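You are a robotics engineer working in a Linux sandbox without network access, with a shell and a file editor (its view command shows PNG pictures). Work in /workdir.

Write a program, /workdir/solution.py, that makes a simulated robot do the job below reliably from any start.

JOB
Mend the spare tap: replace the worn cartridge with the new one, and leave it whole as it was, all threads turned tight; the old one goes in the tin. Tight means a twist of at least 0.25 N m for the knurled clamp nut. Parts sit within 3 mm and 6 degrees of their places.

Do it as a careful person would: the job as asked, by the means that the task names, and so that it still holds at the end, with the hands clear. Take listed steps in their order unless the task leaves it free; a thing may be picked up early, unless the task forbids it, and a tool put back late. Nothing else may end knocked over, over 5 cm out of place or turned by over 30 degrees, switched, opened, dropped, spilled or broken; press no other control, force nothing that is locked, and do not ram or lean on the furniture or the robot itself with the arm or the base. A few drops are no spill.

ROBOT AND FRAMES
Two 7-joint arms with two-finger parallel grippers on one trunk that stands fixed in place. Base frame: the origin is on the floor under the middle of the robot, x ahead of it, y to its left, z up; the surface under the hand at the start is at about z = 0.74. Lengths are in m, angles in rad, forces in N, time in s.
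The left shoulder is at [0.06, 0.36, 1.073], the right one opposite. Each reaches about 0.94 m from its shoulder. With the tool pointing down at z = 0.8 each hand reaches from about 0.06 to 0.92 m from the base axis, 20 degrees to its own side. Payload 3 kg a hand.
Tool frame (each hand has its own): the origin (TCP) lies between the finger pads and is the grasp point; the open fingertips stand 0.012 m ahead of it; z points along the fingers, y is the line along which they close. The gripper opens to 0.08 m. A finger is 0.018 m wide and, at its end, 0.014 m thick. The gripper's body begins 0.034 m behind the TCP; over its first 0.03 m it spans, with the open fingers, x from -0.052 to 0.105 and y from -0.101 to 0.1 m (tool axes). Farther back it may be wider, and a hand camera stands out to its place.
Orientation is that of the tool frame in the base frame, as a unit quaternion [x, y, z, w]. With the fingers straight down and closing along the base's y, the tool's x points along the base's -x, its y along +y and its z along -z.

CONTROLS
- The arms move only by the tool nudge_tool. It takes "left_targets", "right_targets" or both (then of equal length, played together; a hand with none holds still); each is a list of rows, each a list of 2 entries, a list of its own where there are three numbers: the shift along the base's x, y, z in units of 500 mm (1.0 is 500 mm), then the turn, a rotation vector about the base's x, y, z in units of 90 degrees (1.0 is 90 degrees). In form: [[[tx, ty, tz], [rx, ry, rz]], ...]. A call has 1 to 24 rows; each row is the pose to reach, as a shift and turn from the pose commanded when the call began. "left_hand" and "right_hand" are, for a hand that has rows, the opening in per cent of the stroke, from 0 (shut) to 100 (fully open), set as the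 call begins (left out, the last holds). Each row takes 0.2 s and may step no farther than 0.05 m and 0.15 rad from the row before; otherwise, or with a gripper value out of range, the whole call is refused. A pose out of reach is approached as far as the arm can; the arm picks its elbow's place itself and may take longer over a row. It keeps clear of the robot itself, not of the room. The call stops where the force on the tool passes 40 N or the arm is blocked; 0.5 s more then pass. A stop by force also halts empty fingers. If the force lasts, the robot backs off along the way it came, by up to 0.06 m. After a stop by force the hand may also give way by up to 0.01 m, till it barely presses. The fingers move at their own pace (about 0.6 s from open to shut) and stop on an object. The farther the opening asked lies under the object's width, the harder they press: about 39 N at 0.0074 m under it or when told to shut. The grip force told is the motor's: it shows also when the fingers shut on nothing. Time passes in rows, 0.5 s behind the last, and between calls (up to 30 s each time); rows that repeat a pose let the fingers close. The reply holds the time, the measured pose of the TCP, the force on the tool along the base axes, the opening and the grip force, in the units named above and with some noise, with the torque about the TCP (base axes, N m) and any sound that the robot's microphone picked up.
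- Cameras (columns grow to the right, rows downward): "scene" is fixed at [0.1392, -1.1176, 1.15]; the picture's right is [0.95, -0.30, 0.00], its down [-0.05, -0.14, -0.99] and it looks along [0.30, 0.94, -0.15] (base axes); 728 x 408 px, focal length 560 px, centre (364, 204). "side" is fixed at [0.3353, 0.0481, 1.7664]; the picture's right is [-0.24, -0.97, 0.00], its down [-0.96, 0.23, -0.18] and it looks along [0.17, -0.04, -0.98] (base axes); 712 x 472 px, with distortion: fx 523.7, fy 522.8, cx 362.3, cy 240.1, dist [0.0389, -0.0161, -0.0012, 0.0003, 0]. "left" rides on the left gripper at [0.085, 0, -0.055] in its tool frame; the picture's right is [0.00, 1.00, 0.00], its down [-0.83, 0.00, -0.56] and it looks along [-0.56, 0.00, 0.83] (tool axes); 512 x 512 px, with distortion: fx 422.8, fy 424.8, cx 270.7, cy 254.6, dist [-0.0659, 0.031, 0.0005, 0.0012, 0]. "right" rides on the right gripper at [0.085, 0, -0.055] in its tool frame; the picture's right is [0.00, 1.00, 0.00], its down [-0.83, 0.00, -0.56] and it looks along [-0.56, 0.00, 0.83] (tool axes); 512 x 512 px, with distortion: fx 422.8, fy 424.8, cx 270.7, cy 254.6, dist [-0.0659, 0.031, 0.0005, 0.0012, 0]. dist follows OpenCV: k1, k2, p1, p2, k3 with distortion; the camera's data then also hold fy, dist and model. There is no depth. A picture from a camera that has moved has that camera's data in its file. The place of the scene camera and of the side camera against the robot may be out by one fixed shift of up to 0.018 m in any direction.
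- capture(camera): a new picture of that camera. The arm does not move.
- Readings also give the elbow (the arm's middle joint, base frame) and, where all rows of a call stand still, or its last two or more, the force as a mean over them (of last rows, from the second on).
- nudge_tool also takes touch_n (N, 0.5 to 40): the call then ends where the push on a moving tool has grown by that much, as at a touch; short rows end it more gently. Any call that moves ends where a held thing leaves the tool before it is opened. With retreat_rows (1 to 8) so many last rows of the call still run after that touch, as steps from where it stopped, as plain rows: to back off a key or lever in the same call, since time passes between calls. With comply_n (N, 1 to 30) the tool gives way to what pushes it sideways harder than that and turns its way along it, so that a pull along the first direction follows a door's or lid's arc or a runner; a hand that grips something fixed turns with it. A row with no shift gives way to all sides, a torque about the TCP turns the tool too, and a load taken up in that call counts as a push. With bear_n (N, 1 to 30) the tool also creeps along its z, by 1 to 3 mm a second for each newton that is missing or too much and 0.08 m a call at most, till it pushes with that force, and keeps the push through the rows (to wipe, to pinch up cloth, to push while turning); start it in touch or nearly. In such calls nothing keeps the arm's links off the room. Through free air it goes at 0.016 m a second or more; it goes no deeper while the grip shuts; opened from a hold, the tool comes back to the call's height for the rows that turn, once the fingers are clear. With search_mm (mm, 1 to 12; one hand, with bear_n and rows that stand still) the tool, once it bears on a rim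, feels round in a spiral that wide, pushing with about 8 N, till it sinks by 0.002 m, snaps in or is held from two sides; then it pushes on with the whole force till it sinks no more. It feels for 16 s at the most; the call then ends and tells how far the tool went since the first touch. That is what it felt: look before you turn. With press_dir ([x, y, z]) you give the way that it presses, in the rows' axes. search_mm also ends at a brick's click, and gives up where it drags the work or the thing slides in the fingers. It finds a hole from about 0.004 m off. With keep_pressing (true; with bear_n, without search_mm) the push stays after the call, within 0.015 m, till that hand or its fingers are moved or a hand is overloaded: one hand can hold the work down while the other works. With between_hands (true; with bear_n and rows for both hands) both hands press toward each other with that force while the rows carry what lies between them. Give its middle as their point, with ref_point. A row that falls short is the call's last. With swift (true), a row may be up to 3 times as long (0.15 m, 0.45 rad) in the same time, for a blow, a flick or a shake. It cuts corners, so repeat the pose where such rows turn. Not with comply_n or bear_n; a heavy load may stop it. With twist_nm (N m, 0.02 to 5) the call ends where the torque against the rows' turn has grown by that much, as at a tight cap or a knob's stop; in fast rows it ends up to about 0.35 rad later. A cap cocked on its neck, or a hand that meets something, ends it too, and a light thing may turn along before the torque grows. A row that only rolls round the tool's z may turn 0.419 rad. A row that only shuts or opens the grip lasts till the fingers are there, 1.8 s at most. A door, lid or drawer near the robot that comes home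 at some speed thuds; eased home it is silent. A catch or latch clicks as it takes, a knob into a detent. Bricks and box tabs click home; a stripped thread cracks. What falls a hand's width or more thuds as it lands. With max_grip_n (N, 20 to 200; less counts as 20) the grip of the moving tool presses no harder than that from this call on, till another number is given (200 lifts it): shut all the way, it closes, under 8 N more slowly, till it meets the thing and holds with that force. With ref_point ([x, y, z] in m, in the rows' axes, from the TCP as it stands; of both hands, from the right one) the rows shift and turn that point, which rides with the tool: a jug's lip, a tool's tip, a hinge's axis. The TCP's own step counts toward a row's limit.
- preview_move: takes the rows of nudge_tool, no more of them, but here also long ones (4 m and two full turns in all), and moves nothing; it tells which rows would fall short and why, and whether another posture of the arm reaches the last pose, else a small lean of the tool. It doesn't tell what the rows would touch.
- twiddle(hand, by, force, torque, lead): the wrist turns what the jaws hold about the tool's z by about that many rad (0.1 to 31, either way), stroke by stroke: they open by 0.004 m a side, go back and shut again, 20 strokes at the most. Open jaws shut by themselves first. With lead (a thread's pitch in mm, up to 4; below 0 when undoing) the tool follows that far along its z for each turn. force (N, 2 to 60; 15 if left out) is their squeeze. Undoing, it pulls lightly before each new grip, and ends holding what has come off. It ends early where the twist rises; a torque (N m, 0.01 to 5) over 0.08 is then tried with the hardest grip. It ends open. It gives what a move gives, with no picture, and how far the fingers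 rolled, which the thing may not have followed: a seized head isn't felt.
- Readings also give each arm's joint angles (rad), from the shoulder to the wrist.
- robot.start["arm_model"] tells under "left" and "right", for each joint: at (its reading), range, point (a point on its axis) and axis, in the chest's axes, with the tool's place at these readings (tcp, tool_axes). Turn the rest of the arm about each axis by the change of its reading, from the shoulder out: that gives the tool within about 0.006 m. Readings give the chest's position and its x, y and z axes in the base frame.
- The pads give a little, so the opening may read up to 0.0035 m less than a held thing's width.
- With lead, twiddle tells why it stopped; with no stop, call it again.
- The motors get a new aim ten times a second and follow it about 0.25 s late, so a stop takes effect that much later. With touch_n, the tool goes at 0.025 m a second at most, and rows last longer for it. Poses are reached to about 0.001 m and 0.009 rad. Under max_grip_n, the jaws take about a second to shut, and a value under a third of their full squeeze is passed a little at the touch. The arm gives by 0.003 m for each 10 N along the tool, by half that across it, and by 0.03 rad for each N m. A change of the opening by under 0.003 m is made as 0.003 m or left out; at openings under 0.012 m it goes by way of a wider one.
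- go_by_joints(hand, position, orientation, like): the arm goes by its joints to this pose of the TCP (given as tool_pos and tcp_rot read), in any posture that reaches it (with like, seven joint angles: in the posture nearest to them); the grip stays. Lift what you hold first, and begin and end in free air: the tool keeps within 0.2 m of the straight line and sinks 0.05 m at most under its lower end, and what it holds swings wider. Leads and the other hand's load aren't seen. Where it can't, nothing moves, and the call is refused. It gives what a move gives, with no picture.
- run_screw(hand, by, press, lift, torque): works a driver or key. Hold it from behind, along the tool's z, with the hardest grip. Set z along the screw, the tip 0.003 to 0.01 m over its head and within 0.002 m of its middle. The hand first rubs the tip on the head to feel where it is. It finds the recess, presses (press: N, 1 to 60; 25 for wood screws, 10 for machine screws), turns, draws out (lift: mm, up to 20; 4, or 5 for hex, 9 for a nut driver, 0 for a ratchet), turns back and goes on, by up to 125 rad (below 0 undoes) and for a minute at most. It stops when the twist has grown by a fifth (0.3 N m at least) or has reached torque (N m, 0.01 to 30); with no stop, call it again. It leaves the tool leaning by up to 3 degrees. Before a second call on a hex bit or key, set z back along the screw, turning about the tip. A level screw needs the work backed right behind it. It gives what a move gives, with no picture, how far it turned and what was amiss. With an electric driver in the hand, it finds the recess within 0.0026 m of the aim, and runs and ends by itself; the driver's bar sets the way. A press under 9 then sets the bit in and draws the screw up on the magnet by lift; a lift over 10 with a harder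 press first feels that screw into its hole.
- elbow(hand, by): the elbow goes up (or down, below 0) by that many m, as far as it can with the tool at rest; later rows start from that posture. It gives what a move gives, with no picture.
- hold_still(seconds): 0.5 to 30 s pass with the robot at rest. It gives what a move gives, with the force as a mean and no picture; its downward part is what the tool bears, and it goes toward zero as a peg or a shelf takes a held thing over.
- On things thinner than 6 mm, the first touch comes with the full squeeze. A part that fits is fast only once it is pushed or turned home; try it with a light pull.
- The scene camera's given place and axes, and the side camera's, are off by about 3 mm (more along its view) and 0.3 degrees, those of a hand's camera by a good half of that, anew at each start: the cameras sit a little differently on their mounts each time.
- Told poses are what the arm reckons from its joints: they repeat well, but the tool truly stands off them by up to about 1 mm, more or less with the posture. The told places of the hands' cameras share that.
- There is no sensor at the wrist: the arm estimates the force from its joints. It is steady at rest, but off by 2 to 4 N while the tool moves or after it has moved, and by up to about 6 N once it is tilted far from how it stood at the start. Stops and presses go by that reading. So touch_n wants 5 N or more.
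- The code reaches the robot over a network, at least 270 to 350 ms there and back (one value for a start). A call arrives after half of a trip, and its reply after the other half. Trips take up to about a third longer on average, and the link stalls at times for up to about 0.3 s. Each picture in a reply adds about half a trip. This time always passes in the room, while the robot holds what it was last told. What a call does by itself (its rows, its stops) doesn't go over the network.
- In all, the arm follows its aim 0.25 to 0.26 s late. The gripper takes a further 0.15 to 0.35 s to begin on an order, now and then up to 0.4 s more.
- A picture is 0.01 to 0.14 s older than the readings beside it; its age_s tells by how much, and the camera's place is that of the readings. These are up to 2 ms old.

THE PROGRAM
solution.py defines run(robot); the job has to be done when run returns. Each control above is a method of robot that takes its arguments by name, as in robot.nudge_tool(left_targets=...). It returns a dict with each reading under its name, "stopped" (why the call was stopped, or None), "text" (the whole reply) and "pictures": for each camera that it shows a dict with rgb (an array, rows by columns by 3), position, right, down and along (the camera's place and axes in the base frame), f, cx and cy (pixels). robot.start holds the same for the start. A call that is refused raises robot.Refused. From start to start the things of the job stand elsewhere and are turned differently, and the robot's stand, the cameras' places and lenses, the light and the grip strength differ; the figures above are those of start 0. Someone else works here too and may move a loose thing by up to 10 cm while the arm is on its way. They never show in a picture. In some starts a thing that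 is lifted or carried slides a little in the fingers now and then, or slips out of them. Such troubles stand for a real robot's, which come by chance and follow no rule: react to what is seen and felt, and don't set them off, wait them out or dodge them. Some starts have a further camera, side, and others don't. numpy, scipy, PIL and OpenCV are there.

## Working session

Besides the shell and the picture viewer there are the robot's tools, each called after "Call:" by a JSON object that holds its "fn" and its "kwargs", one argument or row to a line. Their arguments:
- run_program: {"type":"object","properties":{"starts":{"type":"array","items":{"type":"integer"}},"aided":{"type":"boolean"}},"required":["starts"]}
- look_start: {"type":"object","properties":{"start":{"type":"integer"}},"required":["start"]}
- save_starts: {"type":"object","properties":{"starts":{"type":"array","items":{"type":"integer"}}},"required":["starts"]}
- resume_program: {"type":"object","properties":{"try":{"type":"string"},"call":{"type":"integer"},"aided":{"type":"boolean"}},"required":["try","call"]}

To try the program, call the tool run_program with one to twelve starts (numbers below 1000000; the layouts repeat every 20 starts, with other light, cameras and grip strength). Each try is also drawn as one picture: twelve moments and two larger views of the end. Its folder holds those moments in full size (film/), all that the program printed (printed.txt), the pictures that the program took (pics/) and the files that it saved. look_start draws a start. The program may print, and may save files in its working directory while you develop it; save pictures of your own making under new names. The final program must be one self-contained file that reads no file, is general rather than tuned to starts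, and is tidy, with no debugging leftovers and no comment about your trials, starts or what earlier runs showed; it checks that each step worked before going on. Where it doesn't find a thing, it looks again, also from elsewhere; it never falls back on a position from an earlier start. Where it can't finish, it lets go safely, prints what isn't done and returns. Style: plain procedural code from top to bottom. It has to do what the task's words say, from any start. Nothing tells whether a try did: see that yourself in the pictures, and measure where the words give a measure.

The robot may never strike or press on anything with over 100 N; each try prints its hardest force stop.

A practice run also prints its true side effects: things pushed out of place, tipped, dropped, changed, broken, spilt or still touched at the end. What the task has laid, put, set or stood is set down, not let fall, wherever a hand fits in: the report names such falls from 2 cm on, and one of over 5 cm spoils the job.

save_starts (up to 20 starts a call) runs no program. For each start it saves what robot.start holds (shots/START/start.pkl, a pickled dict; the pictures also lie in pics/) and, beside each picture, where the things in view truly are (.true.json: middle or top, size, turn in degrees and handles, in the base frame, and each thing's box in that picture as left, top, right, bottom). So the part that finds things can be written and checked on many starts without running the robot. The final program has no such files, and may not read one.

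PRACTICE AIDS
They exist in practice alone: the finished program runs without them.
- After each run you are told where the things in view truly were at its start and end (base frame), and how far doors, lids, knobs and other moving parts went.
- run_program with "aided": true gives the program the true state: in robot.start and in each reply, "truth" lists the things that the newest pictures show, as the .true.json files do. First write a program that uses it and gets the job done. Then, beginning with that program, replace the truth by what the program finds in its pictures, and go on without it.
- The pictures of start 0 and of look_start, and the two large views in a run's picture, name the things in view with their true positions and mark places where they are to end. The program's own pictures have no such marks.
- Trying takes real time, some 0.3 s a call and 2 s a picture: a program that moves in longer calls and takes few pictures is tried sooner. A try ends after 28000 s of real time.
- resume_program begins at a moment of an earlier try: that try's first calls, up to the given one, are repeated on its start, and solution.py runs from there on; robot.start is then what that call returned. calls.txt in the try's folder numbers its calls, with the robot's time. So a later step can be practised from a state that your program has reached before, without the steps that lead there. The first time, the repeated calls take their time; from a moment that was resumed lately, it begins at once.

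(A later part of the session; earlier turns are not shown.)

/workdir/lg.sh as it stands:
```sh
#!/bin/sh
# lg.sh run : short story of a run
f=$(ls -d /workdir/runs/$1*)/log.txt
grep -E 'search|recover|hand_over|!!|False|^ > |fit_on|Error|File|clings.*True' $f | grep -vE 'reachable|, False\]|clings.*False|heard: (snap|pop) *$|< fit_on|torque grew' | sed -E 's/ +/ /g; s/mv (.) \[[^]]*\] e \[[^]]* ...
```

Call:
{"fn": "run_program", "kwargs": {
  "starts": [72,73,74,75,76,77,78,79,80,81,82,83],
  "aided": true
}}

```text
start 72: the program ran to its end; ended at 711 s after 414 calls; force stops 0; side effects: none; picture: runs/039_start72/film.png
truly, at the start (base frame, m): new cartridge middle [0.554, 0.099, 0.776], turned -168.0 degrees; dome cover middle [0.583, 0.0, 0.842], turned -90.0 degrees; spare tap lever middle [0.55, 0.0, 0.876], turned -90.0 degrees; scrap tray top [0.648, -0.135, 0.744], turned -90.0 degrees; swivel spout middle [0.53, 0.282, 0.825], turned -90.0 degrees; filter housing middle [0.673, 0.29, 0.798], turned -90.0 degrees; tin middle [0.648, -0.135, 0.753], turned -90.0 degrees; filter housing middle [0.673, 0.38, 0.798], turned -90.0 degrees; spout holder middle [0.548, 0.282, 0.751], turned -90.0 degrees; leaflet middle [0.867, 0.059, 0.873], turned -85.0 degrees; filter housing middle [0.673, 0.47, 0.798], turned -90.0 degrees; brown pizza box lid flap middle [0.735, -0.331, 0.741], turned to 0.0 degrees (shut 90.0, open 0.0); centring ring middle [0.433, 0.294, 0.746], turned -90.0 degrees
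truly, at the end (base frame, m): new cartridge middle [0.583, 0.0, 0.841], turned -168.0 degrees; dome cover middle [0.583, 0.0, 0.842], turned -89.0 degrees; spare tap lever middle [0.55, 0.0, 0.876], turned -90.0 degrees; worn cartridge middle [0.65, -0.135, 0.78], turned -96.0 degrees; scrap tray top [0.648, -0.135, 0.744], turned -90.0 degrees; swivel spout middle [0.53, 0.282, 0.825], turned -90.0 degrees; centring ring middle [0.433, 0.372, 0.746], turned -90.0 degrees; centring ring middle [0.433, 0.45, 0.746], turned -90.0 degrees; centring ring middle [0.433, 0.294, 0.746], turned -90.0 degrees; housing seal middle [0.433, 0.551, 0.743], turned -90.0 degrees; filter base middle [0.553, 0.51, 0.763], turned -90.0 degrees; spout holder middle [0.548, 0.282, 0.751], turned -90.0 degrees; filter housing middle [0.673, 0.38, 0.798], turned -90.0 degrees; housing seal middle [0.433, 0.638, 0.743], turned -90.0 degrees; filter housing middle [0.673, 0.29, 0.798], turned -90.0 degrees; brown pizza box left lid wing middle [0.629, -0.44, 0.741], turned to 0.0 degrees (shut 90.0, open 0.0)
truly, parts that move: brown pizza box lid flap turns from 90 (shut) to 0 (open) degrees: 0 at the start, 0 to 0 on the way, 0 at the end; brown pizza box left lid wing turns from 90 (shut) to 0 (open) degrees: 0 at the start, 0 to 0 on the way, 0 at the end; brown pizza box lid turns from 90 (shut) to 0 (open) degrees: 0 at the start, 0 to 0 on the way, 0 at the end; brown pizza box right lid wing turns from 90 (shut) to 0 (open) degrees: 0 at the start, 0 to 0 on the way, 0 at the end; brown pizza box left back ear turns from 90 (shut) to 0 (open) degrees: 0 at the start, 0 to 0 on the way, 0 at the end
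The tap is mended, and the worn cartridge is in the tin.

start 73: the program ran to its end; ended at 857 s after 519 calls; force stops 0; side effects: none; picture: runs/039_start73/film.png
truly, at the start (base frame, m): new cartridge middle [0.589, 0.13, 0.776], turned -166.0 degrees; dome cover middle [0.483, 0.1, 0.842], turned -90.0 degrees; spare tap lever middle [0.45, 0.1, 0.876], turned -90.0 degrees; scrap tray top [0.548, -0.035, 0.744], turned -90.0 degrees; swivel spout middle [0.431, 0.382, 0.825], turned -90.0 degrees; filter housing middle [0.573, 0.39, 0.798], turned -90.0 degrees; filter housing middle [0.573, 0.48, 0.798], turned -90.0 degrees; spout holder middle [0.448, 0.382, 0.751], turned -90.0 degrees; filter housing middle [0.573, 0.57, 0.798], turned -90.0 degrees; leaflet middle [0.759, 0.094, 0.873], turned -96.0 degrees; tin middle [0.548, -0.035, 0.753], turned -90.0 degrees; centring ring middle [0.333, 0.394, 0.746], turned -90.0 degrees; brown pizza box lid flap middle [0.635, -0.231, 0.741], turned to 0.0 degrees (shut 90.0, open 0.0); centring ring middle [0.333, 0.472, 0.746], turned -90.0 degrees; leaflet middle [0.767, 0.61, 0.873], turned -90.0 degrees
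truly, at the end (base frame, m): new cartridge middle [0.483, 0.1, 0.841], turned -167.0 degrees; dome cover middle [0.483, 0.1, 0.842], turned -90.0 degrees; spare tap lever middle [0.45, 0.1, 0.876], turned -90.0 degrees; worn cartridge middle [0.548, -0.035, 0.78], turned -84.0 degrees; scrap tray top [0.548, -0.035, 0.744], turned -90.0 degrees; swivel spout middle [0.431, 0.382, 0.825], turned -90.0 degrees; centring ring middle [0.333, 0.394, 0.746], turned -90.0 degrees; centring ring middle [0.333, 0.472, 0.746], turned -90.0 degrees; spout holder middle [0.448, 0.382, 0.751], turned -90.0 degrees; filter housing middle [0.573, 0.39, 0.798], turned -90.0 degrees; filter housing middle [0.573, 0.48, 0.798], turned -90.0 degrees; centring ring middle [0.333, 0.55, 0.746], turned -90.0 degrees; brown pizza box left back ear middle [0.519, -0.46, 0.741], turned to 0.0 degrees (shut 90.0, open 0.0); brown pizza box left lid wing middle [0.528, -0.34, 0.741], turned to 0.0 degrees (shut 90.0, open 0.0); filter housing middle [0.573, 0.57, 0.798], turned -90.0 degrees; filter base middle [0.453, 0.61, 0.763], turned -90.0 degrees
truly, parts that move: brown pizza box lid flap turns from 90 (shut) to 0 (open) degrees: 0 at the start, 0 to 0 on the way, 0 at the end; brown pizza box left lid wing turns from 90 (shut) to 0 (open) degrees: 0 at the start, 0 to 0 on the way, 0 at the end; brown pizza box lid turns from 90 (shut) to 0 (open) degrees: 0 at the start, 0 to 0 on the way, 0 at the end; brown pizza box back wall turns from 90 (shut) to 0 (open) degrees: -0 at the start, -0 to -0 on the way, -0 at the end; brown pizza box left back ear turns from 90 (shut) to 0 (open) degrees: 0 at the start, 0 to 0 on the way, 0 at the end; brown pizza box left side turns from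 90 (shut) to 0 (open) degrees: 0 at the start, 0 to 0 on the way, 0 at the end; brown pizza box right lid wing turns from 90 (shut) to 0 (open) degrees: 0 at the start, 0 to 0 on the way, 0 at the end
The tap is mended, and the worn cartridge is in the tin.

start 74: the program ran to its end; ended at 708 s after 412 calls; force stops 0; side effects: none; picture: runs/039_start74/film.png
truly, at the start (base frame, m): new cartridge middle [0.705, -0.059, 0.776], turned -121.0 degrees; dome cover middle [0.583, -0.1, 0.842], turned -90.0 degrees; spare tap lever middle [0.55, -0.1, 0.876], turned -90.0 degrees; scrap tray top [0.479, -0.124, 0.744], turned -89.0 degrees; swivel spout middle [0.531, 0.182, 0.825], turned -90.0 degrees; filter housing middle [0.673, 0.19, 0.798], turned -90.0 degrees; filter housing middle [0.673, 0.28, 0.798], turned -90.0 degrees; spout holder middle [0.548, 0.182, 0.751], turned -90.0 degrees; centring ring middle [0.433, 0.194, 0.746], turned -90.0 degrees; filter housing middle [0.673, 0.37, 0.798], turned -90.0 degrees; centring ring middle [0.433, 0.272, 0.746], turned -90.0 degrees; tin middle [0.479, -0.124, 0.753], turned -89.0 degrees
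truly, at the end (base frame, m): new cartridge middle [0.583, -0.1, 0.841], turned -122.0 degrees; knurled clamp nut middle [0.583, -0.1, 0.839], turned -178.0 degrees; dome cover middle [0.583, -0.1, 0.842], turned -90.0 degrees; spare tap lever middle [0.55, -0.1, 0.876], turned -91.0 degrees; worn cartridge middle [0.479, -0.124, 0.78], turned -99.0 degrees; scrap tray top [0.479, -0.124, 0.744], turned -89.0 degrees; centring ring middle [0.433, 0.35, 0.746], turned -90.0 degrees; housing seal middle [0.433, 0.451, 0.743], turned -90.0 degrees; centring ring middle [0.433, 0.272, 0.746], turned -90.0 degrees; housing seal middle [0.433, 0.538, 0.743], turned -90.0 degrees; filter base middle [0.553, 0.41, 0.763], turned -90.0 degrees; swivel spout middle [0.531, 0.182, 0.825], turned -90.0 degrees; centring ring middle [0.433, 0.194, 0.746], turned -90.0 degrees; housing seal middle [0.433, 0.625, 0.743], turned -90.0 degrees; filter housing middle [0.673, 0.37, 0.798], turned -90.0 degrees; filter housing middle [0.673, 0.28, 0.798], turned -90.0 degrees
truly, parts that move: brown pizza box lid flap turns from 90 (shut) to 0 (open) degrees: 0 at the start, 0 to 0 on the way, 0 at the end; brown pizza box left lid wing turns from 90 (shut) to 0 (open) degrees: 0 at the start, 0 to 0 on the way, 0 at the end; brown pizza box lid turns from 90 (shut) to 0 (open) degrees: 0 at the start, 0 to 0 on the way, 0 at the end
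The tap is mended, and the worn cartridge is in the tin.

start 75: the program ran to its end; ended at 945 s after 544 calls; force stops 0; side effects: none; picture: runs/039_start75/film.png
truly, at the start (base frame, m): new cartridge middle [0.53, -0.001, 0.776], turned -33.0 degrees; dome cover middle [0.583, -0.1, 0.842], turned -90.0 degrees; spare tap lever middle [0.55, -0.1, 0.876], turned -90.0 degrees; scrap tray top [0.648, -0.235, 0.744], turned -90.0 degrees; swivel spout middle [0.53, 0.182, 0.825], turned -90.0 degrees; filter housing middle [0.673, 0.19, 0.798], turned -90.0 degrees; filter housing middle [0.673, 0.28, 0.798], turned -90.0 degrees; spout holder middle [0.548, 0.182, 0.751], turned -90.0 degrees; filter housing middle [0.673, 0.37, 0.798], turned -90.0 degrees; leaflet middle [0.827, -0.031, 0.873], turned -91.0 degrees; centring ring middle [0.433, 0.194, 0.746], turned -90.0 degrees; centring ring middle [0.433, 0.272, 0.746], turned -90.0 degrees; filter base middle [0.553, 0.41, 0.763], turned -90.0 degrees; centring ring middle [0.433, 0.35, 0.746], turned -90.0 degrees
truly, at the end (base frame, m): new cartridge middle [0.583, -0.1, 0.841], turned -34.0 degrees; dome cover middle [0.583, -0.1, 0.842], turned -89.0 degrees; spare tap lever middle [0.55, -0.1, 0.876], turned -90.0 degrees; worn cartridge middle [0.648, -0.234, 0.78], turned -84.0 degrees; scrap tray top [0.648, -0.235, 0.744], turned -90.0 degrees; centring ring middle [0.433, 0.35, 0.746], turned -90.0 degrees; housing seal middle [0.433, 0.451, 0.743], turned -90.0 degrees; centring ring middle [0.433, 0.272, 0.746], turned -90.0 degrees; filter base middle [0.553, 0.41, 0.763], turned -90.0 degrees; swivel spout middle [0.53, 0.182, 0.825], turned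 -90.0 degrees; centring ring middle [0.433, 0.194, 0.746], turned -90.0 degrees; filter housing middle [0.673, 0.37, 0.798], turned -90.0 degrees; filter housing middle [0.673, 0.28, 0.798], turned -90.0 degrees; carbon cartridge middle [0.673, 0.487, 0.795], turned -90.0 degrees; spout holder middle [0.548, 0.182, 0.751], turned -90.0 degrees
truly, parts that move: brown pizza box lid flap turns from 90 (shut) to 0 (open) degrees: 0 at the start, 0 to 0 on the way, 0 at the end; brown pizza box left lid wing turns from 90 (shut) to 0 (open) degrees: 0 at the start, 0 to 0 on the way, 0 at the end; brown pizza box lid turns from 90 (shut) to 0 (open) degrees: 0 at the start, 0 to 0 on the way, 0 at the end; brown pizza box right lid wing turns from 90 (shut) to 0 (open) degrees: 0 at the start, 0 to 0 on the way, 0 at the end
The lever slipped from the fingers.
The lever slipped from the fingers.
The tap is mended, and the worn cartridge is in the tin.

start 76: the program ran to its end; ended at 1139 s after 663 calls; force stops 0; side effects: none; picture: runs/039_start76/film.png
truly, at the start (base frame, m): new cartridge middle [0.53, 0.227, 0.776], turned -164.0 degrees; dome cover middle [0.483, 0.05, 0.842], turned -90.0 degrees; spare tap lever middle [0.45, 0.05, 0.876], turned -90.0 degrees; scrap tray top [0.548, -0.085, 0.744], turned -90.0 degrees; swivel spout middle [0.43, 0.332, 0.825], turned -90.0 degrees; filter housing middle [0.573, 0.34, 0.798], turned -90.0 degrees; tin middle [0.548, -0.085, 0.753], turned -90.0 degrees; filter housing middle [0.573, 0.43, 0.798], turned -90.0 degrees; leaflet middle [0.747, 0.106, 0.873], turned -87.0 degrees; spout holder middle [0.448, 0.332, 0.751], turned -90.0 degrees; brown pizza box lid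 flap middle [0.635, -0.281, 0.741], turned to 0.0 degrees (shut 90.0, open 0.0); centring ring middle [0.333, 0.344, 0.746], turned -90.0 degrees
truly, at the end (base frame, m): new cartridge middle [0.483, 0.05, 0.841], turned -165.0 degrees; dome cover middle [0.483, 0.05, 0.842], turned -90.0 degrees; spare tap lever middle [0.45, 0.05, 0.876], turned -90.0 degrees; worn cartridge middle [0.548, -0.084, 0.78], turned -74.0 degrees; scrap tray top [0.548, -0.085, 0.744], turned -90.0 degrees; swivel spout middle [0.43, 0.332, 0.825], turned -90.0 degrees; centring ring middle [0.333, 0.422, 0.746], turned -90.0 degrees; centring ring middle [0.333, 0.344, 0.746], turned -90.0 degrees; filter housing middle [0.573, 0.43, 0.798], turned -90.0 degrees; centring ring middle [0.333, 0.5, 0.746], turned -90.0 degrees; filter housing middle [0.573, 0.34, 0.798], turned -90.0 degrees; spout holder middle [0.448, 0.332, 0.751], turned -90.0 degrees; filter housing middle [0.573, 0.52, 0.798], turned -90.0 degrees; filter base middle [0.453, 0.56, 0.763], turned -90.0 degrees; brown pizza box left lid wing middle [0.528, -0.39, 0.741], turned to 0.0 degrees (shut 90.0, open 0.0); brown pizza box left back ear middle [0.519, -0.51, 0.741], turned to 0.0 degrees (shut 90.0, open 0.0)
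truly, parts that move: brown pizza box lid flap turns from 90 (shut) to 0 (open) degrees: 0 at the start, 0 to 0 on the way, 0 at the end; brown pizza box left lid wing turns from 90 (shut) to 0 (open) degrees: 0 at the start, 0 to 0 on the way, 0 at the end; brown pizza box left back ear turns from 90 (shut) to 0 (open) degrees: 0 at the start, 0 to 0 on the way, 0 at the end; brown pizza box lid turns from 90 (shut) to 0 (open) degrees: 0 at the start, 0 to 0 on the way, 0 at the end; brown pizza box left side turns from 90 (shut) to 0 (open) degrees: 0 at the start, 0 to 0 on the way, 0 at the end; brown pizza box back wall turns from 90 (shut) to 0 (open) degrees: -0 at the start, -0 to -0 on the way, -0 at the end; brown pizza box right lid wing turns from 90 (shut) to 0 (open) degrees: 0 at the start, 0 to 0 on the way, 0 at the end
The lever slipped from the fingers.
The tap is mended, and the worn cartridge is in the tin.

start 77: the program ran to its end; ended at 732 s after 432 calls; force stops 0; side effects: none; picture: runs/039_start77/film.png
truly, at the start (base frame, m): new cartridge middle [0.536, 0.112, 0.776], turned -82.0 degrees; dome cover middle [0.483, 0.0, 0.842], turned -90.0 degrees; spare tap lever middle [0.45, 0.0, 0.876], turned -90.0 degrees; scrap tray top [0.548, -0.135, 0.744], turned -90.0 degrees; swivel spout middle [0.43, 0.282, 0.825], turned -90.0 degrees; filter housing middle [0.573, 0.29, 0.798], turned -90.0 degrees; tin middle [0.548, -0.135, 0.753], turned -90.0 degrees; brown pizza box lid flap middle [0.635, -0.331, 0.741], turned to 0.0 degrees (shut 90.0, open 0.0); filter housing middle [0.573, 0.38, 0.798], turned -90.0 degrees; brown pizza box left lid wing middle [0.529, -0.44, 0.741], turned to 0.0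 degrees (shut 90.0, open 0.0); brown pizza box lid middle [0.635, -0.443, 0.741], turned to 0.0 degrees (shut 90.0, open 0.0); filter housing middle [0.573, 0.47, 0.798], turned -90.0 degrees; spout holder middle [0.448, 0.282, 0.751], turned -90.0 degrees; brown pizza box right lid wing middle [0.742, -0.44, 0.741], turned to 0.0 degrees (shut 90.0, open 0.0); leaflet middle [0.793, 0.013, 0.873], turned -91.0 degrees
truly, at the end (base frame, m): new cartridge middle [0.483, 0.0, 0.841], turned -82.0 degrees; knurled clamp nut middle [0.483, 0.0, 0.839], turned -177.0 degrees; dome cover middle [0.483, 0.0, 0.842], turned -89.0 degrees; spare tap lever middle [0.45, 0.0, 0.876], turned -90.0 degrees; worn cartridge middle [0.549, -0.135, 0.78], turned -16.0 degrees; scrap tray top [0.548, -0.135, 0.744], turned -90.0 degrees; swivel spout middle [0.43, 0.282, 0.825], turned -90.0 degrees; centring ring middle [0.333, 0.372, 0.746], turned -90.0 degrees; centring ring middle [0.333, 0.45, 0.746], turned -90.0 degrees; filter housing middle [0.573, 0.38, 0.798], turned -90.0 degrees; centring ring middle [0.333, 0.294, 0.746], turned -90.0 degrees; filter housing middle [0.573, 0.47, 0.798], turned -90.0 degrees; filter base middle [0.453, 0.51, 0.763], turned -90.0 degrees; filter housing middle [0.573, 0.29, 0.798], turned -90.0 degrees; spout holder middle [0.448, 0.282, 0.751], turned -90.0 degrees; housing seal middle [0.333, 0.551, 0.743], turned -90.0 degrees
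truly, parts that move: brown pizza box lid flap turns from 90 (shut) to 0 (open) degrees: 0 at the start, 0 to 0 on the way, 0 at the end; brown pizza box left lid wing turns from 90 (shut) to 0 (open) degrees: 0 at the start, 0 to 0 on the way, 0 at the end; brown pizza box lid turns from 90 (shut) to 0 (open) degrees: 0 at the start, 0 to 0 on the way, 0 at the end; brown pizza box right lid wing turns from 90 (shut) to 0 (open) degrees: 0 at the start, 0 to 0 on the way, 0 at the end; brown pizza box left back ear turns from 90 (shut) to 0 (open) degrees: 0 at the start, 0 to 0 on the way, 0 at the end
The tap is mended, and the worn cartridge is in the tin.

start 78: the program ran to its end; ended at 790 s after 486 calls; force stops 0; side effects: none; picture: runs/039_start78/film.png
truly, at the start (base frame, m): new cartridge middle [0.641, 0.289, 0.776], turned 159.0 degrees; dome cover middle [0.583, 0.1, 0.842], turned -90.0 degrees; spare tap lever middle [0.55, 0.1, 0.876], turned -90.0 degrees; scrap tray top [0.503, 0.242, 0.744], turned -135.0 degrees; swivel spout middle [0.531, 0.382, 0.825], turned -90.0 degrees; centring ring middle [0.433, 0.394, 0.746], turned -90.0 degrees; filter housing middle [0.673, 0.39, 0.798], turned -90.0 degrees; tin middle [0.503, 0.242, 0.753], turned -135.0 degrees; spout holder middle [0.548, 0.382, 0.751], turned -90.0 degrees; centring ring middle [0.433, 0.472, 0.746], turned -90.0 degrees; filter housing middle [0.673, 0.48, 0.798], turned -90.0 degrees; centring ring middle [0.433, 0.55, 0.746], turned -90.0 degrees; filter housing middle [0.673, 0.57, 0.798], turned -90.0 degrees
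truly, at the end (base frame, m): new cartridge middle [0.583, 0.1, 0.841], turned 159.0 degrees; dome cover middle [0.583, 0.1, 0.842], turned -89.0 degrees; spare tap lever middle [0.55, 0.1, 0.876], turned -90.0 degrees; worn cartridge middle [0.502, 0.244, 0.78], turned -90.0 degrees; scrap tray top [0.503, 0.242, 0.744], turned -135.0 degrees; swivel spout middle [0.531, 0.382, 0.825], turned -90.0 degrees; centring ring middle [0.433, 0.394, 0.746], turned -90.0 degrees; centring ring middle [0.433, 0.472, 0.746], turned -90.0 degrees; centring ring middle [0.433, 0.55, 0.746], turned -90.0 degrees; spout holder middle [0.548, 0.382, 0.751], turned -90.0 degrees; tin middle [0.503, 0.242, 0.753], turned -135.0 degrees; filter housing middle [0.673, 0.39, 0.798], turned -90.0 degrees; filter housing middle [0.673, 0.48, 0.798], turned -90.0 degrees; housing seal middle [0.433, 0.651, 0.743], turned -90.0 degrees; brown pizza box left back ear middle [0.619, -0.46, 0.741], turned to 0.0 degrees (shut 90.0, open 0.0); filter base middle [0.553, 0.61, 0.763], turned -90.0 degrees
truly, parts that move: brown pizza box lid flap turns from 90 (shut) to 0 (open) degrees: 0 at the start, 0 to 0 on the way, 0 at the end; brown pizza box left lid wing turns from 90 (shut) to 0 (open) degrees: 0 at the start, 0 to 0 on the way, 0 at the end; brown pizza box left back ear turns from 90 (shut) to 0 (open) degrees: 0 at the start, 0 to 0 on the way, 0 at the end; brown pizza box lid turns from 90 (shut) to 0 (open) degrees: 0 at the start, 0 to 0 on the way, 0 at the end; brown pizza box right lid wing turns from 90 (shut) to 0 (open) degrees: 0 at the start, 0 to 0 on the way, 0 at the end
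The tap is mended, and the worn cartridge is in the tin.

start 79: the program ran to its end; ended at 740 s after 419 calls; force stops 0; side effects: none; picture: runs/039_start79/film.png
truly, at the start (base frame, m): new cartridge middle [0.55, 0.168, 0.776], turned 146.0 degrees; dome cover middle [0.483, 0.0, 0.842], turned -90.0 degrees; spare tap lever middle [0.45, 0.0, 0.876], turned -90.0 degrees; scrap tray top [0.548, -0.135, 0.744], turned -90.0 degrees; swivel spout middle [0.43, 0.282, 0.825], turned -90.0 degrees; filter housing middle [0.573, 0.29, 0.798], turned -90.0 degrees; filter housing middle [0.573, 0.38, 0.798], turned -90.0 degrees; tin middle [0.548, -0.135, 0.753], turned -90.0 degrees; leaflet middle [0.778, 0.009, 0.873], turned -104.0 degrees; brown pizza box lid flap middle [0.635, -0.331, 0.741], turned to 0.0 degrees (shut 90.0, open 0.0); filter housing middle [0.573, 0.47, 0.798], turned -90.0 degrees; spout holder middle [0.448, 0.282, 0.751], turned -90.0 degrees; leaflet middle [0.767, 0.51, 0.873], turned -90.0 degrees; brown pizza box lid middle [0.635, -0.443, 0.741], turned to 0.0 degrees (shut 90.0, open 0.0); brown pizza box left lid wing middle [0.529, -0.44, 0.741], turned to 0.0 degrees (shut 90.0, open 0.0)
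truly, at the end (base frame, m): new cartridge middle [0.483, 0.0, 0.841], turned 146.0 degrees; knurled clamp nut middle [0.483, 0.0, 0.839], turned 157.0 degrees; dome cover middle [0.483, 0.0, 0.842], turned -90.0 degrees; spare tap lever middle [0.45, 0.0, 0.876], turned -90.0 degrees; worn cartridge middle [0.546, -0.134, 0.78], turned -158.0 degrees; scrap tray top [0.548, -0.135, 0.744], turned -90.0 degrees; swivel spout middle [0.43, 0.282, 0.825], turned -90.0 degrees; centring ring middle [0.333, 0.372, 0.746], turned -90.0 degrees; centring ring middle [0.333, 0.45, 0.746], turned -90.0 degrees; filter housing middle [0.573, 0.38, 0.798], turned -90.0 degrees; centring ring middle [0.333, 0.294, 0.746], turned -90.0 degrees; filter housing middle [0.573, 0.47, 0.798], turned -90.0 degrees; filter base middle [0.453, 0.51, 0.763], turned -90.0 degrees; filter housing middle [0.573, 0.29, 0.798], turned -90.0 degrees; spout holder middle [0.448, 0.282, 0.751], turned -90.0 degrees; brown pizza box left lid wing middle [0.529, -0.44, 0.741], turned to 0.0 degrees (shut 90.0, open 0.0)
truly, parts that move: brown pizza box lid flap turns from 90 (shut) to 0 (open) degrees: 0 at the start, 0 to 0 on the way, 0 at the end; brown pizza box lid turns from 90 (shut) to 0 (open) degrees: 0 at the start, 0 to 0 on the way, 0 at the end; brown pizza box left lid wing turns from 90 (shut) to 0 (open) degrees: 0 at the start, 0 to 0 on the way, 0 at the end; brown pizza box left back ear turns from 90 (shut) to 0 (open) degrees: 0 at the start, 0 to 0 on the way, 0 at the end
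The tap is mended, and the worn cartridge is in the tin.

start 80: the program ran to its end; ended at 730 s after 384 calls; force stops 0; side effects: none; picture: runs/039_start80/film.png
truly, at the start (base frame, m): new cartridge middle [0.429, -0.037, 0.776], turned -151.0 degrees; dome cover middle [0.533, -0.05, 0.842], turned -90.0 degrees; spare tap lever middle [0.5, -0.05, 0.876], turned -90.0 degrees; scrap tray top [0.642, 0.069, 0.744], turned -91.0 degrees; swivel spout middle [0.48, 0.232, 0.825], turned -90.0 degrees; filter housing middle [0.623, 0.24, 0.798], turned -90.0 degrees; filter housing middle [0.623, 0.33, 0.798], turned -90.0 degrees; filter housing middle [0.623, 0.42, 0.798], turned -90.0 degrees; spout holder middle [0.498, 0.232, 0.751], turned -90.0 degrees; tin middle [0.642, 0.069, 0.753], turned -91.0 degrees; centring ring middle [0.383, 0.244, 0.746], turned -90.0 degrees; centring ring middle [0.383, 0.322, 0.746], turned -90.0 degrees; leaflet middle [0.817, 0.46, 0.873], turned -90.0 degrees; filter base middle [0.503, 0.46, 0.763], turned -90.0 degrees
truly, at the end (base frame, m): new cartridge middle [0.533, -0.05, 0.841], turned -152.0 degrees; dome cover middle [0.533, -0.05, 0.842], turned -91.0 degrees; spare tap lever middle [0.5, -0.05, 0.876], turned -90.0 degrees; worn cartridge middle [0.641, 0.069, 0.78], turned -121.0 degrees; scrap tray top [0.642, 0.069, 0.744], turned -91.0 degrees; swivel spout middle [0.48, 0.232, 0.825], turned -90.0 degrees; centring ring middle [0.383, 0.4, 0.746], turned -90.0 degrees; centring ring middle [0.383, 0.322, 0.746], turned -90.0 degrees; housing seal middle [0.383, 0.501, 0.743], turned -90.0 degrees; filter base middle [0.503, 0.46, 0.763], turned -90.0 degrees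; centring ring middle [0.383, 0.244, 0.746], turned -90.0 degrees; filter housing middle [0.623, 0.42, 0.798], turned -90.0 degrees; filter housing middle [0.623, 0.33, 0.798], turned -90.0 degrees; housing seal middle [0.383, 0.588, 0.743], turned -90.0 degrees; spout holder middle [0.498, 0.232, 0.751], turned -90.0 degrees; brown pizza box left lid wing middle [0.579, -0.49, 0.741], turned to 0.0 degrees (shut 90.0, open 0.0)
truly, parts that move: brown pizza box left lid wing turns from 90 (shut) to 0 (open) degrees: 0 at the start, 0 to 0 on the way, 0 at the end; brown pizza box lid flap turns from 90 (shut) to 0 (open) degrees: 0 at the start, 0 to 0 on the way, 0 at the end; brown pizza box lid turns from 90 (shut) to 0 (open) degrees: 0 at the start, 0 to 0 on the way, 0 at the end; brown pizza box left back ear turns from 90 (shut) to 0 (open) degrees: 0 at the start, 0 to 0 on the way, 0 at the end
The clamp nut slipped from the fingers.
The tap is mended, and the worn cartridge is in the tin.

start 81: the program ran to its end; ended at 884 s after 511 calls; force stops 0; side effects: none; picture: runs/039_start81/film.png
truly, at the start (base frame, m): new cartridge middle [0.664, 0.03, 0.776], turned 111.0 degrees; dome cover middle [0.583, -0.05, 0.842], turned -90.0 degrees; spare tap lever middle [0.55, -0.05, 0.876], turned -90.0 degrees; scrap tray top [0.514, 0.106, 0.744], turned -175.0 degrees; swivel spout middle [0.53, 0.232, 0.825], turned -90.0 degrees; filter housing middle [0.673, 0.24, 0.798], turned -90.0 degrees; filter housing middle [0.673, 0.33, 0.798], turned -90.0 degrees; brown pizza box lid flap middle [0.735, -0.381, 0.741], turned to 0.0 degrees (shut 90.0, open 0.0); spout holder middle [0.548, 0.232, 0.751], turned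 -90.0 degrees; brown pizza box left lid wing middle [0.629, -0.49, 0.741], turned to 0.0 degrees (shut 90.0, open 0.0); filter housing middle [0.673, 0.42, 0.798], turned -90.0 degrees; tin middle [0.514, 0.106, 0.753], turned -175.0 degrees; leaflet middle [0.845, -0.004, 0.873], turned -85.0 degrees
truly, at the end (base frame, m): new cartridge middle [0.583, -0.05, 0.841], turned 111.0 degrees; dome cover middle [0.583, -0.05, 0.842], turned -90.0 degrees; spare tap lever middle [0.55, -0.05, 0.876], turned -90.0 degrees; worn cartridge middle [0.514, 0.106, 0.78], turned -79.0 degrees; scrap tray top [0.514, 0.106, 0.744], turned -175.0 degrees; centring ring middle [0.433, 0.4, 0.746], turned -90.0 degrees; centring ring middle [0.433, 0.322, 0.746], turned -90.0 degrees; swivel spout middle [0.53, 0.232, 0.825], turned -90.0 degrees; housing seal middle [0.433, 0.501, 0.743], turned -90.0 degrees; centring ring middle [0.433, 0.244, 0.746], turned -90.0 degrees; filter base middle [0.553, 0.46, 0.763], turned -90.0 degrees; filter housing middle [0.673, 0.42, 0.798], turned -90.0 degrees; spout holder middle [0.548, 0.232, 0.751], turned -90.0 degrees; filter housing middle [0.673, 0.33, 0.798], turned -90.0 degrees; brown pizza box left lid wing middle [0.629, -0.49, 0.741], turned to 0.0 degrees (shut 90.0, open 0.0); filter housing middle [0.673, 0.24, 0.798], turned -90.0 degrees
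truly, parts that move: brown pizza box lid flap turns from 90 (shut) to 0 (open) degrees: 0 at the start, 0 to 0 on the way, 0 at the end; brown pizza box left lid wing turns from 90 (shut) to 0 (open) degrees: 0 at the start, 0 to 0 on the way, 0 at the end; brown pizza box lid turns from 90 (shut) to 0 (open) degrees: 0 at the start, 0 to 0 on the way, 0 at the end; brown pizza box right lid wing turns from 90 (shut) to 0 (open) degrees: 0 at the start, 0 to 0 on the way, 0 at the end; brown pizza box left back ear turns from 90 (shut) to 0 (open) degrees: 0 at the start, 0 to 0 on the way, 0 at the end
The tap is mended, and the worn cartridge is in the tin.

start 82: the program ran to its end; ended at 788 s after 445 calls; force stops 0; side effects: none; picture: runs/039_start82/film.png
truly, at the start (base frame, m): new cartridge middle [0.535, 0.18, 0.776], turned 178.0 degrees; dome cover middle [0.483, 0.05, 0.842], turned -90.0 degrees; spare tap lever middle [0.45, 0.05, 0.876], turned -90.0 degrees; scrap tray top [0.548, -0.085, 0.744], turned -90.0 degrees; filter housing middle [0.573, 0.34, 0.798], turned -90.0 degrees; swivel spout middle [0.431, 0.332, 0.825], turned -90.0 degrees; filter housing middle [0.573, 0.43, 0.798], turned -90.0 degrees; filter housing middle [0.573, 0.52, 0.798], turned -90.0 degrees; spout holder middle [0.448, 0.332, 0.751], turned -90.0 degrees; brown pizza box lid flap middle [0.635, -0.281, 0.741], turned to 0.0 degrees (shut 90.0, open 0.0); leaflet middle [0.767, 0.56, 0.873], turned -90.0 degrees; tin middle [0.548, -0.085, 0.753], turned -90.0 degrees; brown pizza box left lid wing middle [0.528, -0.39, 0.741], turned to 0.0 degrees (shut 90.0, open 0.0); filter base middle [0.453, 0.56, 0.763], turned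 -90.0 degrees; centring ring middle [0.333, 0.344, 0.746], turned -90.0 degrees; brown pizza box lid middle [0.635, -0.393, 0.741], turned to 0.0 degrees (shut 90.0, open 0.0)
truly, at the end (base frame, m): new cartridge middle [0.483, 0.05, 0.841], turned 180.0 degrees; dome cover middle [0.483, 0.05, 0.842], turned -90.0 degrees; spare tap lever middle [0.45, 0.05, 0.876], turned -90.0 degrees; worn cartridge middle [0.549, -0.086, 0.78], turned -91.0 degrees; scrap tray top [0.548, -0.085, 0.744], turned -90.0 degrees; swivel spout middle [0.431, 0.332, 0.825], turned -90.0 degrees; centring ring middle [0.333, 0.422, 0.746], turned -90.0 degrees; centring ring middle [0.333, 0.344, 0.746], turned -90.0 degrees; filter housing middle [0.573, 0.43, 0.798], turned -90.0 degrees; centring ring middle [0.333, 0.5, 0.746], turned -90.0 degrees; filter housing middle [0.573, 0.34, 0.798], turned -90.0 degrees; spout holder middle [0.448, 0.332, 0.751], turned -90.0 degrees; filter housing middle [0.573, 0.52, 0.798], turned -90.0 degrees; filter base middle [0.453, 0.56, 0.763], turned -90.0 degrees; brown pizza box left lid wing middle [0.528, -0.39, 0.741], turned to 0.0 degrees (shut 90.0, open 0.0); brown pizza box left back ear middle [0.519, -0.51, 0.741], turned to 0.0 degrees (shut 90.0, open 0.0)
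truly, parts that move: brown pizza box lid flap turns from 90 (shut) to 0 (open) degrees: 0 at the start, 0 to 0 on the way, 0 at the end; brown pizza box left lid wing turns from 90 (shut) to 0 (open) degrees: 0 at the start, 0 to 0 on the way, 0 at the end; brown pizza box lid turns from 90 (shut) to 0 (open) degrees: 0 at the start, 0 to 0 on the way, 0 at the end; brown pizza box left back ear turns from 90 (shut) to 0 (open) degrees: 0 at the start, 0 to 0 on the way, 0 at the end; brown pizza box left side turns from 90 (shut) to 0 (open) degrees: 0 at the start, 0 to 0 on the way, 0 at the end; brown pizza box back wall turns from 90 (shut) to 0 (open) degrees: -0 at the start, -0 to -0 on the way, -0 at the end; brown pizza box right lid wing turns from 90 (shut) to 0 (open) degrees: 0 at the start, 0 to 0 on the way, 0 at the end
The new cartridge slipped from the fingers.
The tap is mended, and the worn cartridge is in the tin.

start 83: the program ran to its end; ended at 740 s after 427 calls; force stops 0; side effects: none; picture: runs/039_start83/film.png
truly, at the start (base frame, m): new cartridge middle [0.541, 0.124, 0.776], turned 71.0 degrees; dome cover middle [0.483, 0.0, 0.842], turned -90.0 degrees; spare tap lever middle [0.45, 0.0, 0.876], turned -90.0 degrees; scrap tray top [0.548, -0.135, 0.744], turned -90.0 degrees; swivel spout middle [0.43, 0.282, 0.825], turned -90.0 degrees; filter housing middle [0.573, 0.29, 0.798], turned -90.0 degrees; filter housing middle [0.573, 0.38, 0.798], turned -90.0 degrees; tin middle [0.548, -0.135, 0.753], turned -90.0 degrees; spout holder middle [0.448, 0.282, 0.751], turned -90.0 degrees; brown pizza box lid flap middle [0.635, -0.331, 0.741], turned to 0.0 degrees (shut 90.0, open 0.0);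 filter housing middle [0.573, 0.47, 0.798], turned -90.0 degrees; leaflet middle [0.792, -0.005, 0.873], turned -98.0 degrees
truly, at the end (base frame, m): new cartridge middle [0.483, 0.0, 0.841], turned 70.0 degrees; dome cover middle [0.483, 0.0, 0.842], turned -90.0 degrees; spare tap lever middle [0.45, 0.0, 0.876], turned -89.0 degrees; worn cartridge middle [0.548, -0.136, 0.78], turned -105.0 degrees; scrap tray top [0.548, -0.135, 0.744], turned -90.0 degrees; swivel spout middle [0.43, 0.282, 0.825], turned -90.0 degrees; centring ring middle [0.333, 0.372, 0.746], turned -90.0 degrees; centring ring middle [0.333, 0.45, 0.746], turned -90.0 degrees; filter housing middle [0.573, 0.38, 0.798], turned -90.0 degrees; centring ring middle [0.333, 0.294, 0.746], turned -90.0 degrees; filter housing middle [0.573, 0.47, 0.798], turned -90.0 degrees; filter base middle [0.453, 0.51, 0.763], turned -90.0 degrees; filter housing middle [0.573, 0.29, 0.798], turned -90.0 degrees; spout holder middle [0.448, 0.282, 0.751], turned -90.0 degrees; housing seal middle [0.333, 0.551, 0.743], turned -90.0 degrees; brown pizza box left lid wing middle [0.529, -0.44, 0.741], turned to 0.0 degrees (shut 90.0, open 0.0)
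truly, parts that move: brown pizza box lid flap turns from 90 (shut) to 0 (open) degrees: 0 at the start, 0 to 0 on the way, 0 at the end; brown pizza box left lid wing turns from 90 (shut) to 0 (open) degrees: 0 at the start, 0 to 0 on the way, 0 at the end; brown pizza box left back ear turns from 90 (shut) to 0 (open) degrees: 0 at the start, 0 to 0 on the way, 0 at the end; brown pizza box lid turns from 90 (shut) to 0 (open) degrees: 0 at the start, 0 to 0 on the way, 0 at the end; brown pizza box right lid wing turns from 90 (shut) to 0 (open) degrees: 0 at the start, 0 to 0 on the way, 0 at the end; brown pizza box back wall turns from 90 (shut) to 0 (open) degrees: -0 at the start, -0 to -0 on the way, -0 at the end
The tap is mended, and the worn cartridge is in the tin.
```

```bash
cd /workdir; for s in 73 75 76 78 80 81 82; do echo "== $s"; ./lg.sh 039_start$s 150 60 | grep -vE '> survey|> withdraw|> check_tin' | cut -c1-150; done | head -150
```

```text
== 73
 > lay_aside lever t=54
 > lay_aside dome t=98
 > lay_aside nut t=139
 > lay_aside worn t=234
 > fit_on new t=268
 > fit_on nut t=521
 > fit_on dome t=706
 > fit_on lever t=769
== 75
 > lay_aside lever t=57
 > lay_aside dome t=103
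 > lay_aside nut t=143
 > lay_aside worn t=238
 > fit_on new t=275
 > fit_on nut t=525
 > fit_on dome t=690
 > fit_on lever t=754
 mv r F [1.5, -0.7, 0.5] Tz 0.01 w 0.0046 j7 -2.005 !! stopped in row 4 (right hand): the held thing left the tool; the commanded pose is now the meas
 !! Dropped in put_on: lever
 > recover lever t=776
 > search lever t=780
 < search -> None [ 0.4837 -0.2281 0.74 ] tilt 0.0 yaw -46.8 TRUE [0.461, -0.204, 0.753] foot 0.740 tilt 0 yaw -47.0 cpu 11.6
 < recover -> None cpu 11.6
 mv r F [2.6, -0.7, 0.1] Tz 0.07 w 0.0 j7 -2.012 !! stopped in row 5 (right hand): the held thing left the tool; the commanded pose is now the measure
 !! Dropped in put_on: lever
 > recover lever t=835
 > search lever t=839
 < search -> None [ 0.4883 -0.2324 0.74 ] tilt 0.0 yaw -45.2 TRUE [0.465, -0.209, 0.753] foot 0.740 tilt 0 yaw -45.0 cpu 11.2
 < recover -> None cpu 11.2
== 76
 > lay_aside lever t=56
 mv l F [0.4, -0.7, -0.1] Tz 0.13 w 0.0257 j7 0.89 !! stopped in row 5 (left hand): the held thing left the tool; the commanded pose is now the measur
 !! Dropped in set_down: lever
 > recover lever t=86
 > search lever t=89
 < search -> None [0.5779 0.1929 0.766 ] tilt 180.0 yaw -152.6 TRUE [0.607, 0.209, 0.753] foot 0.740 tilt 180 yaw 28.0 cpu 10.6
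 < recover -> None cpu 10.6
 > lay_aside dome t=115
 > lay_aside nut t=156
 > lay_aside worn t=252
 > fit_on new t=291
 > fit_on nut t=692
 > fit_on dome t=872
 > fit_on lever t=937
 > hand_over right t=967
 < hand_over -> left 
 = look_in_hand left -> [v116, [0.484 0.0494 0.8825] tilt 2.6 yaw 0.7] seen False merit [0.15, 0.16, 0.14, 0.09] grip [-2. -0.9 17.4] pitch -0.8 TRUE 
 < put_on -> False 
== 78
 > lay_aside lever t=53
 > lay_aside dome t=97
 > lay_aside nut t=136
 > lay_aside worn t=243
 > fit_on new t=280
 > fit_on nut t=498
 > fit_on dome t=649
 > fit_on lever t=716
== 80
 > lay_aside lever t=58
 > lay_aside dome t=104
 > lay_aside nut t=145
 mv r F [-1.4, -0.3, 1.1] Tz -0.22 w 0.0392 j7 -2.653 !! stopped in row 6 (right hand): the held thing left the tool; the commanded pose is now the me
 !! Dropped in pick_up: nut
 > recover nut t=221
 mv r F [-0.2, -0.6, 1.3] Tz -0.04 w 0.0 j7 -2.735 !! stopped in row 3 (right hand): the held thing left the tool; the commanded pose is now the measu
 > search nut t=224
 < search -> None [ 0.5332 -0.0506 0.8307] tilt 0.0 yaw 0.0 TRUE [0.533, -0.05, 0.844] foot 0.831 tilt 0 yaw 65.0 cpu 2.4
 < recover -> None cpu 2.4
 > lay_aside worn t=289
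 > fit_on new t=326
 > fit_on nut t=376
 > fit_on dome t=568
 > fit_on lever t=633
== 81
 > lay_aside lever t=56
 > lay_aside dome t=100
 > lay_aside nut t=139
 > lay_aside worn t=228
 > fit_on new t=264
 > fit_on nut t=538
 > fit_on dome t=717
 > fit_on lever t=784
== 82
 > lay_aside lever t=55
 > lay_aside dome t=100
 > lay_aside nut t=138
 > lay_aside worn t=232
 > fit_on new t=268
 mv l F [0.9, 0.0, 0.8] Tz 0.2 w 0.0 j7 -0.602 !! stopped in row 4 (left hand): the held thing left the tool; the commanded pose is now the measured o
 !! Dropped in put_on: new
 > recover new t=288
 > search new t=291
 < search -> None [0.5467 0.1894 0.7396] tilt 0.0 yaw -0.0 TRUE [0.547, 0.189, 0.776] foot 0.740 tilt 0 yaw 270.0 cpu 2.6
 < recover -> None cpu 2.6
 > fit_on nut t=457
 > fit_on dome t=633
 > fit_on lever t=700
```

```bash
cd /workdir && for d in runs/03[2589]_start*; do [ -f $d/log.txt ] || continue; echo "$(basename $d) screw=$(grep -c '> screw_on' $d/log.txt) pinch=$(grep -c '> pinch_to' $d/log.txt) press=$(grep -c '> press_home' $d/log.txt) last_off=$(grep 'cartridge_offset' $d/log.txt | tail -1 | sed -E 's/.*off (\[[^]]*\]).*/\1/')"; done | column -c 160
```

```text
bash: column: command not found
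```

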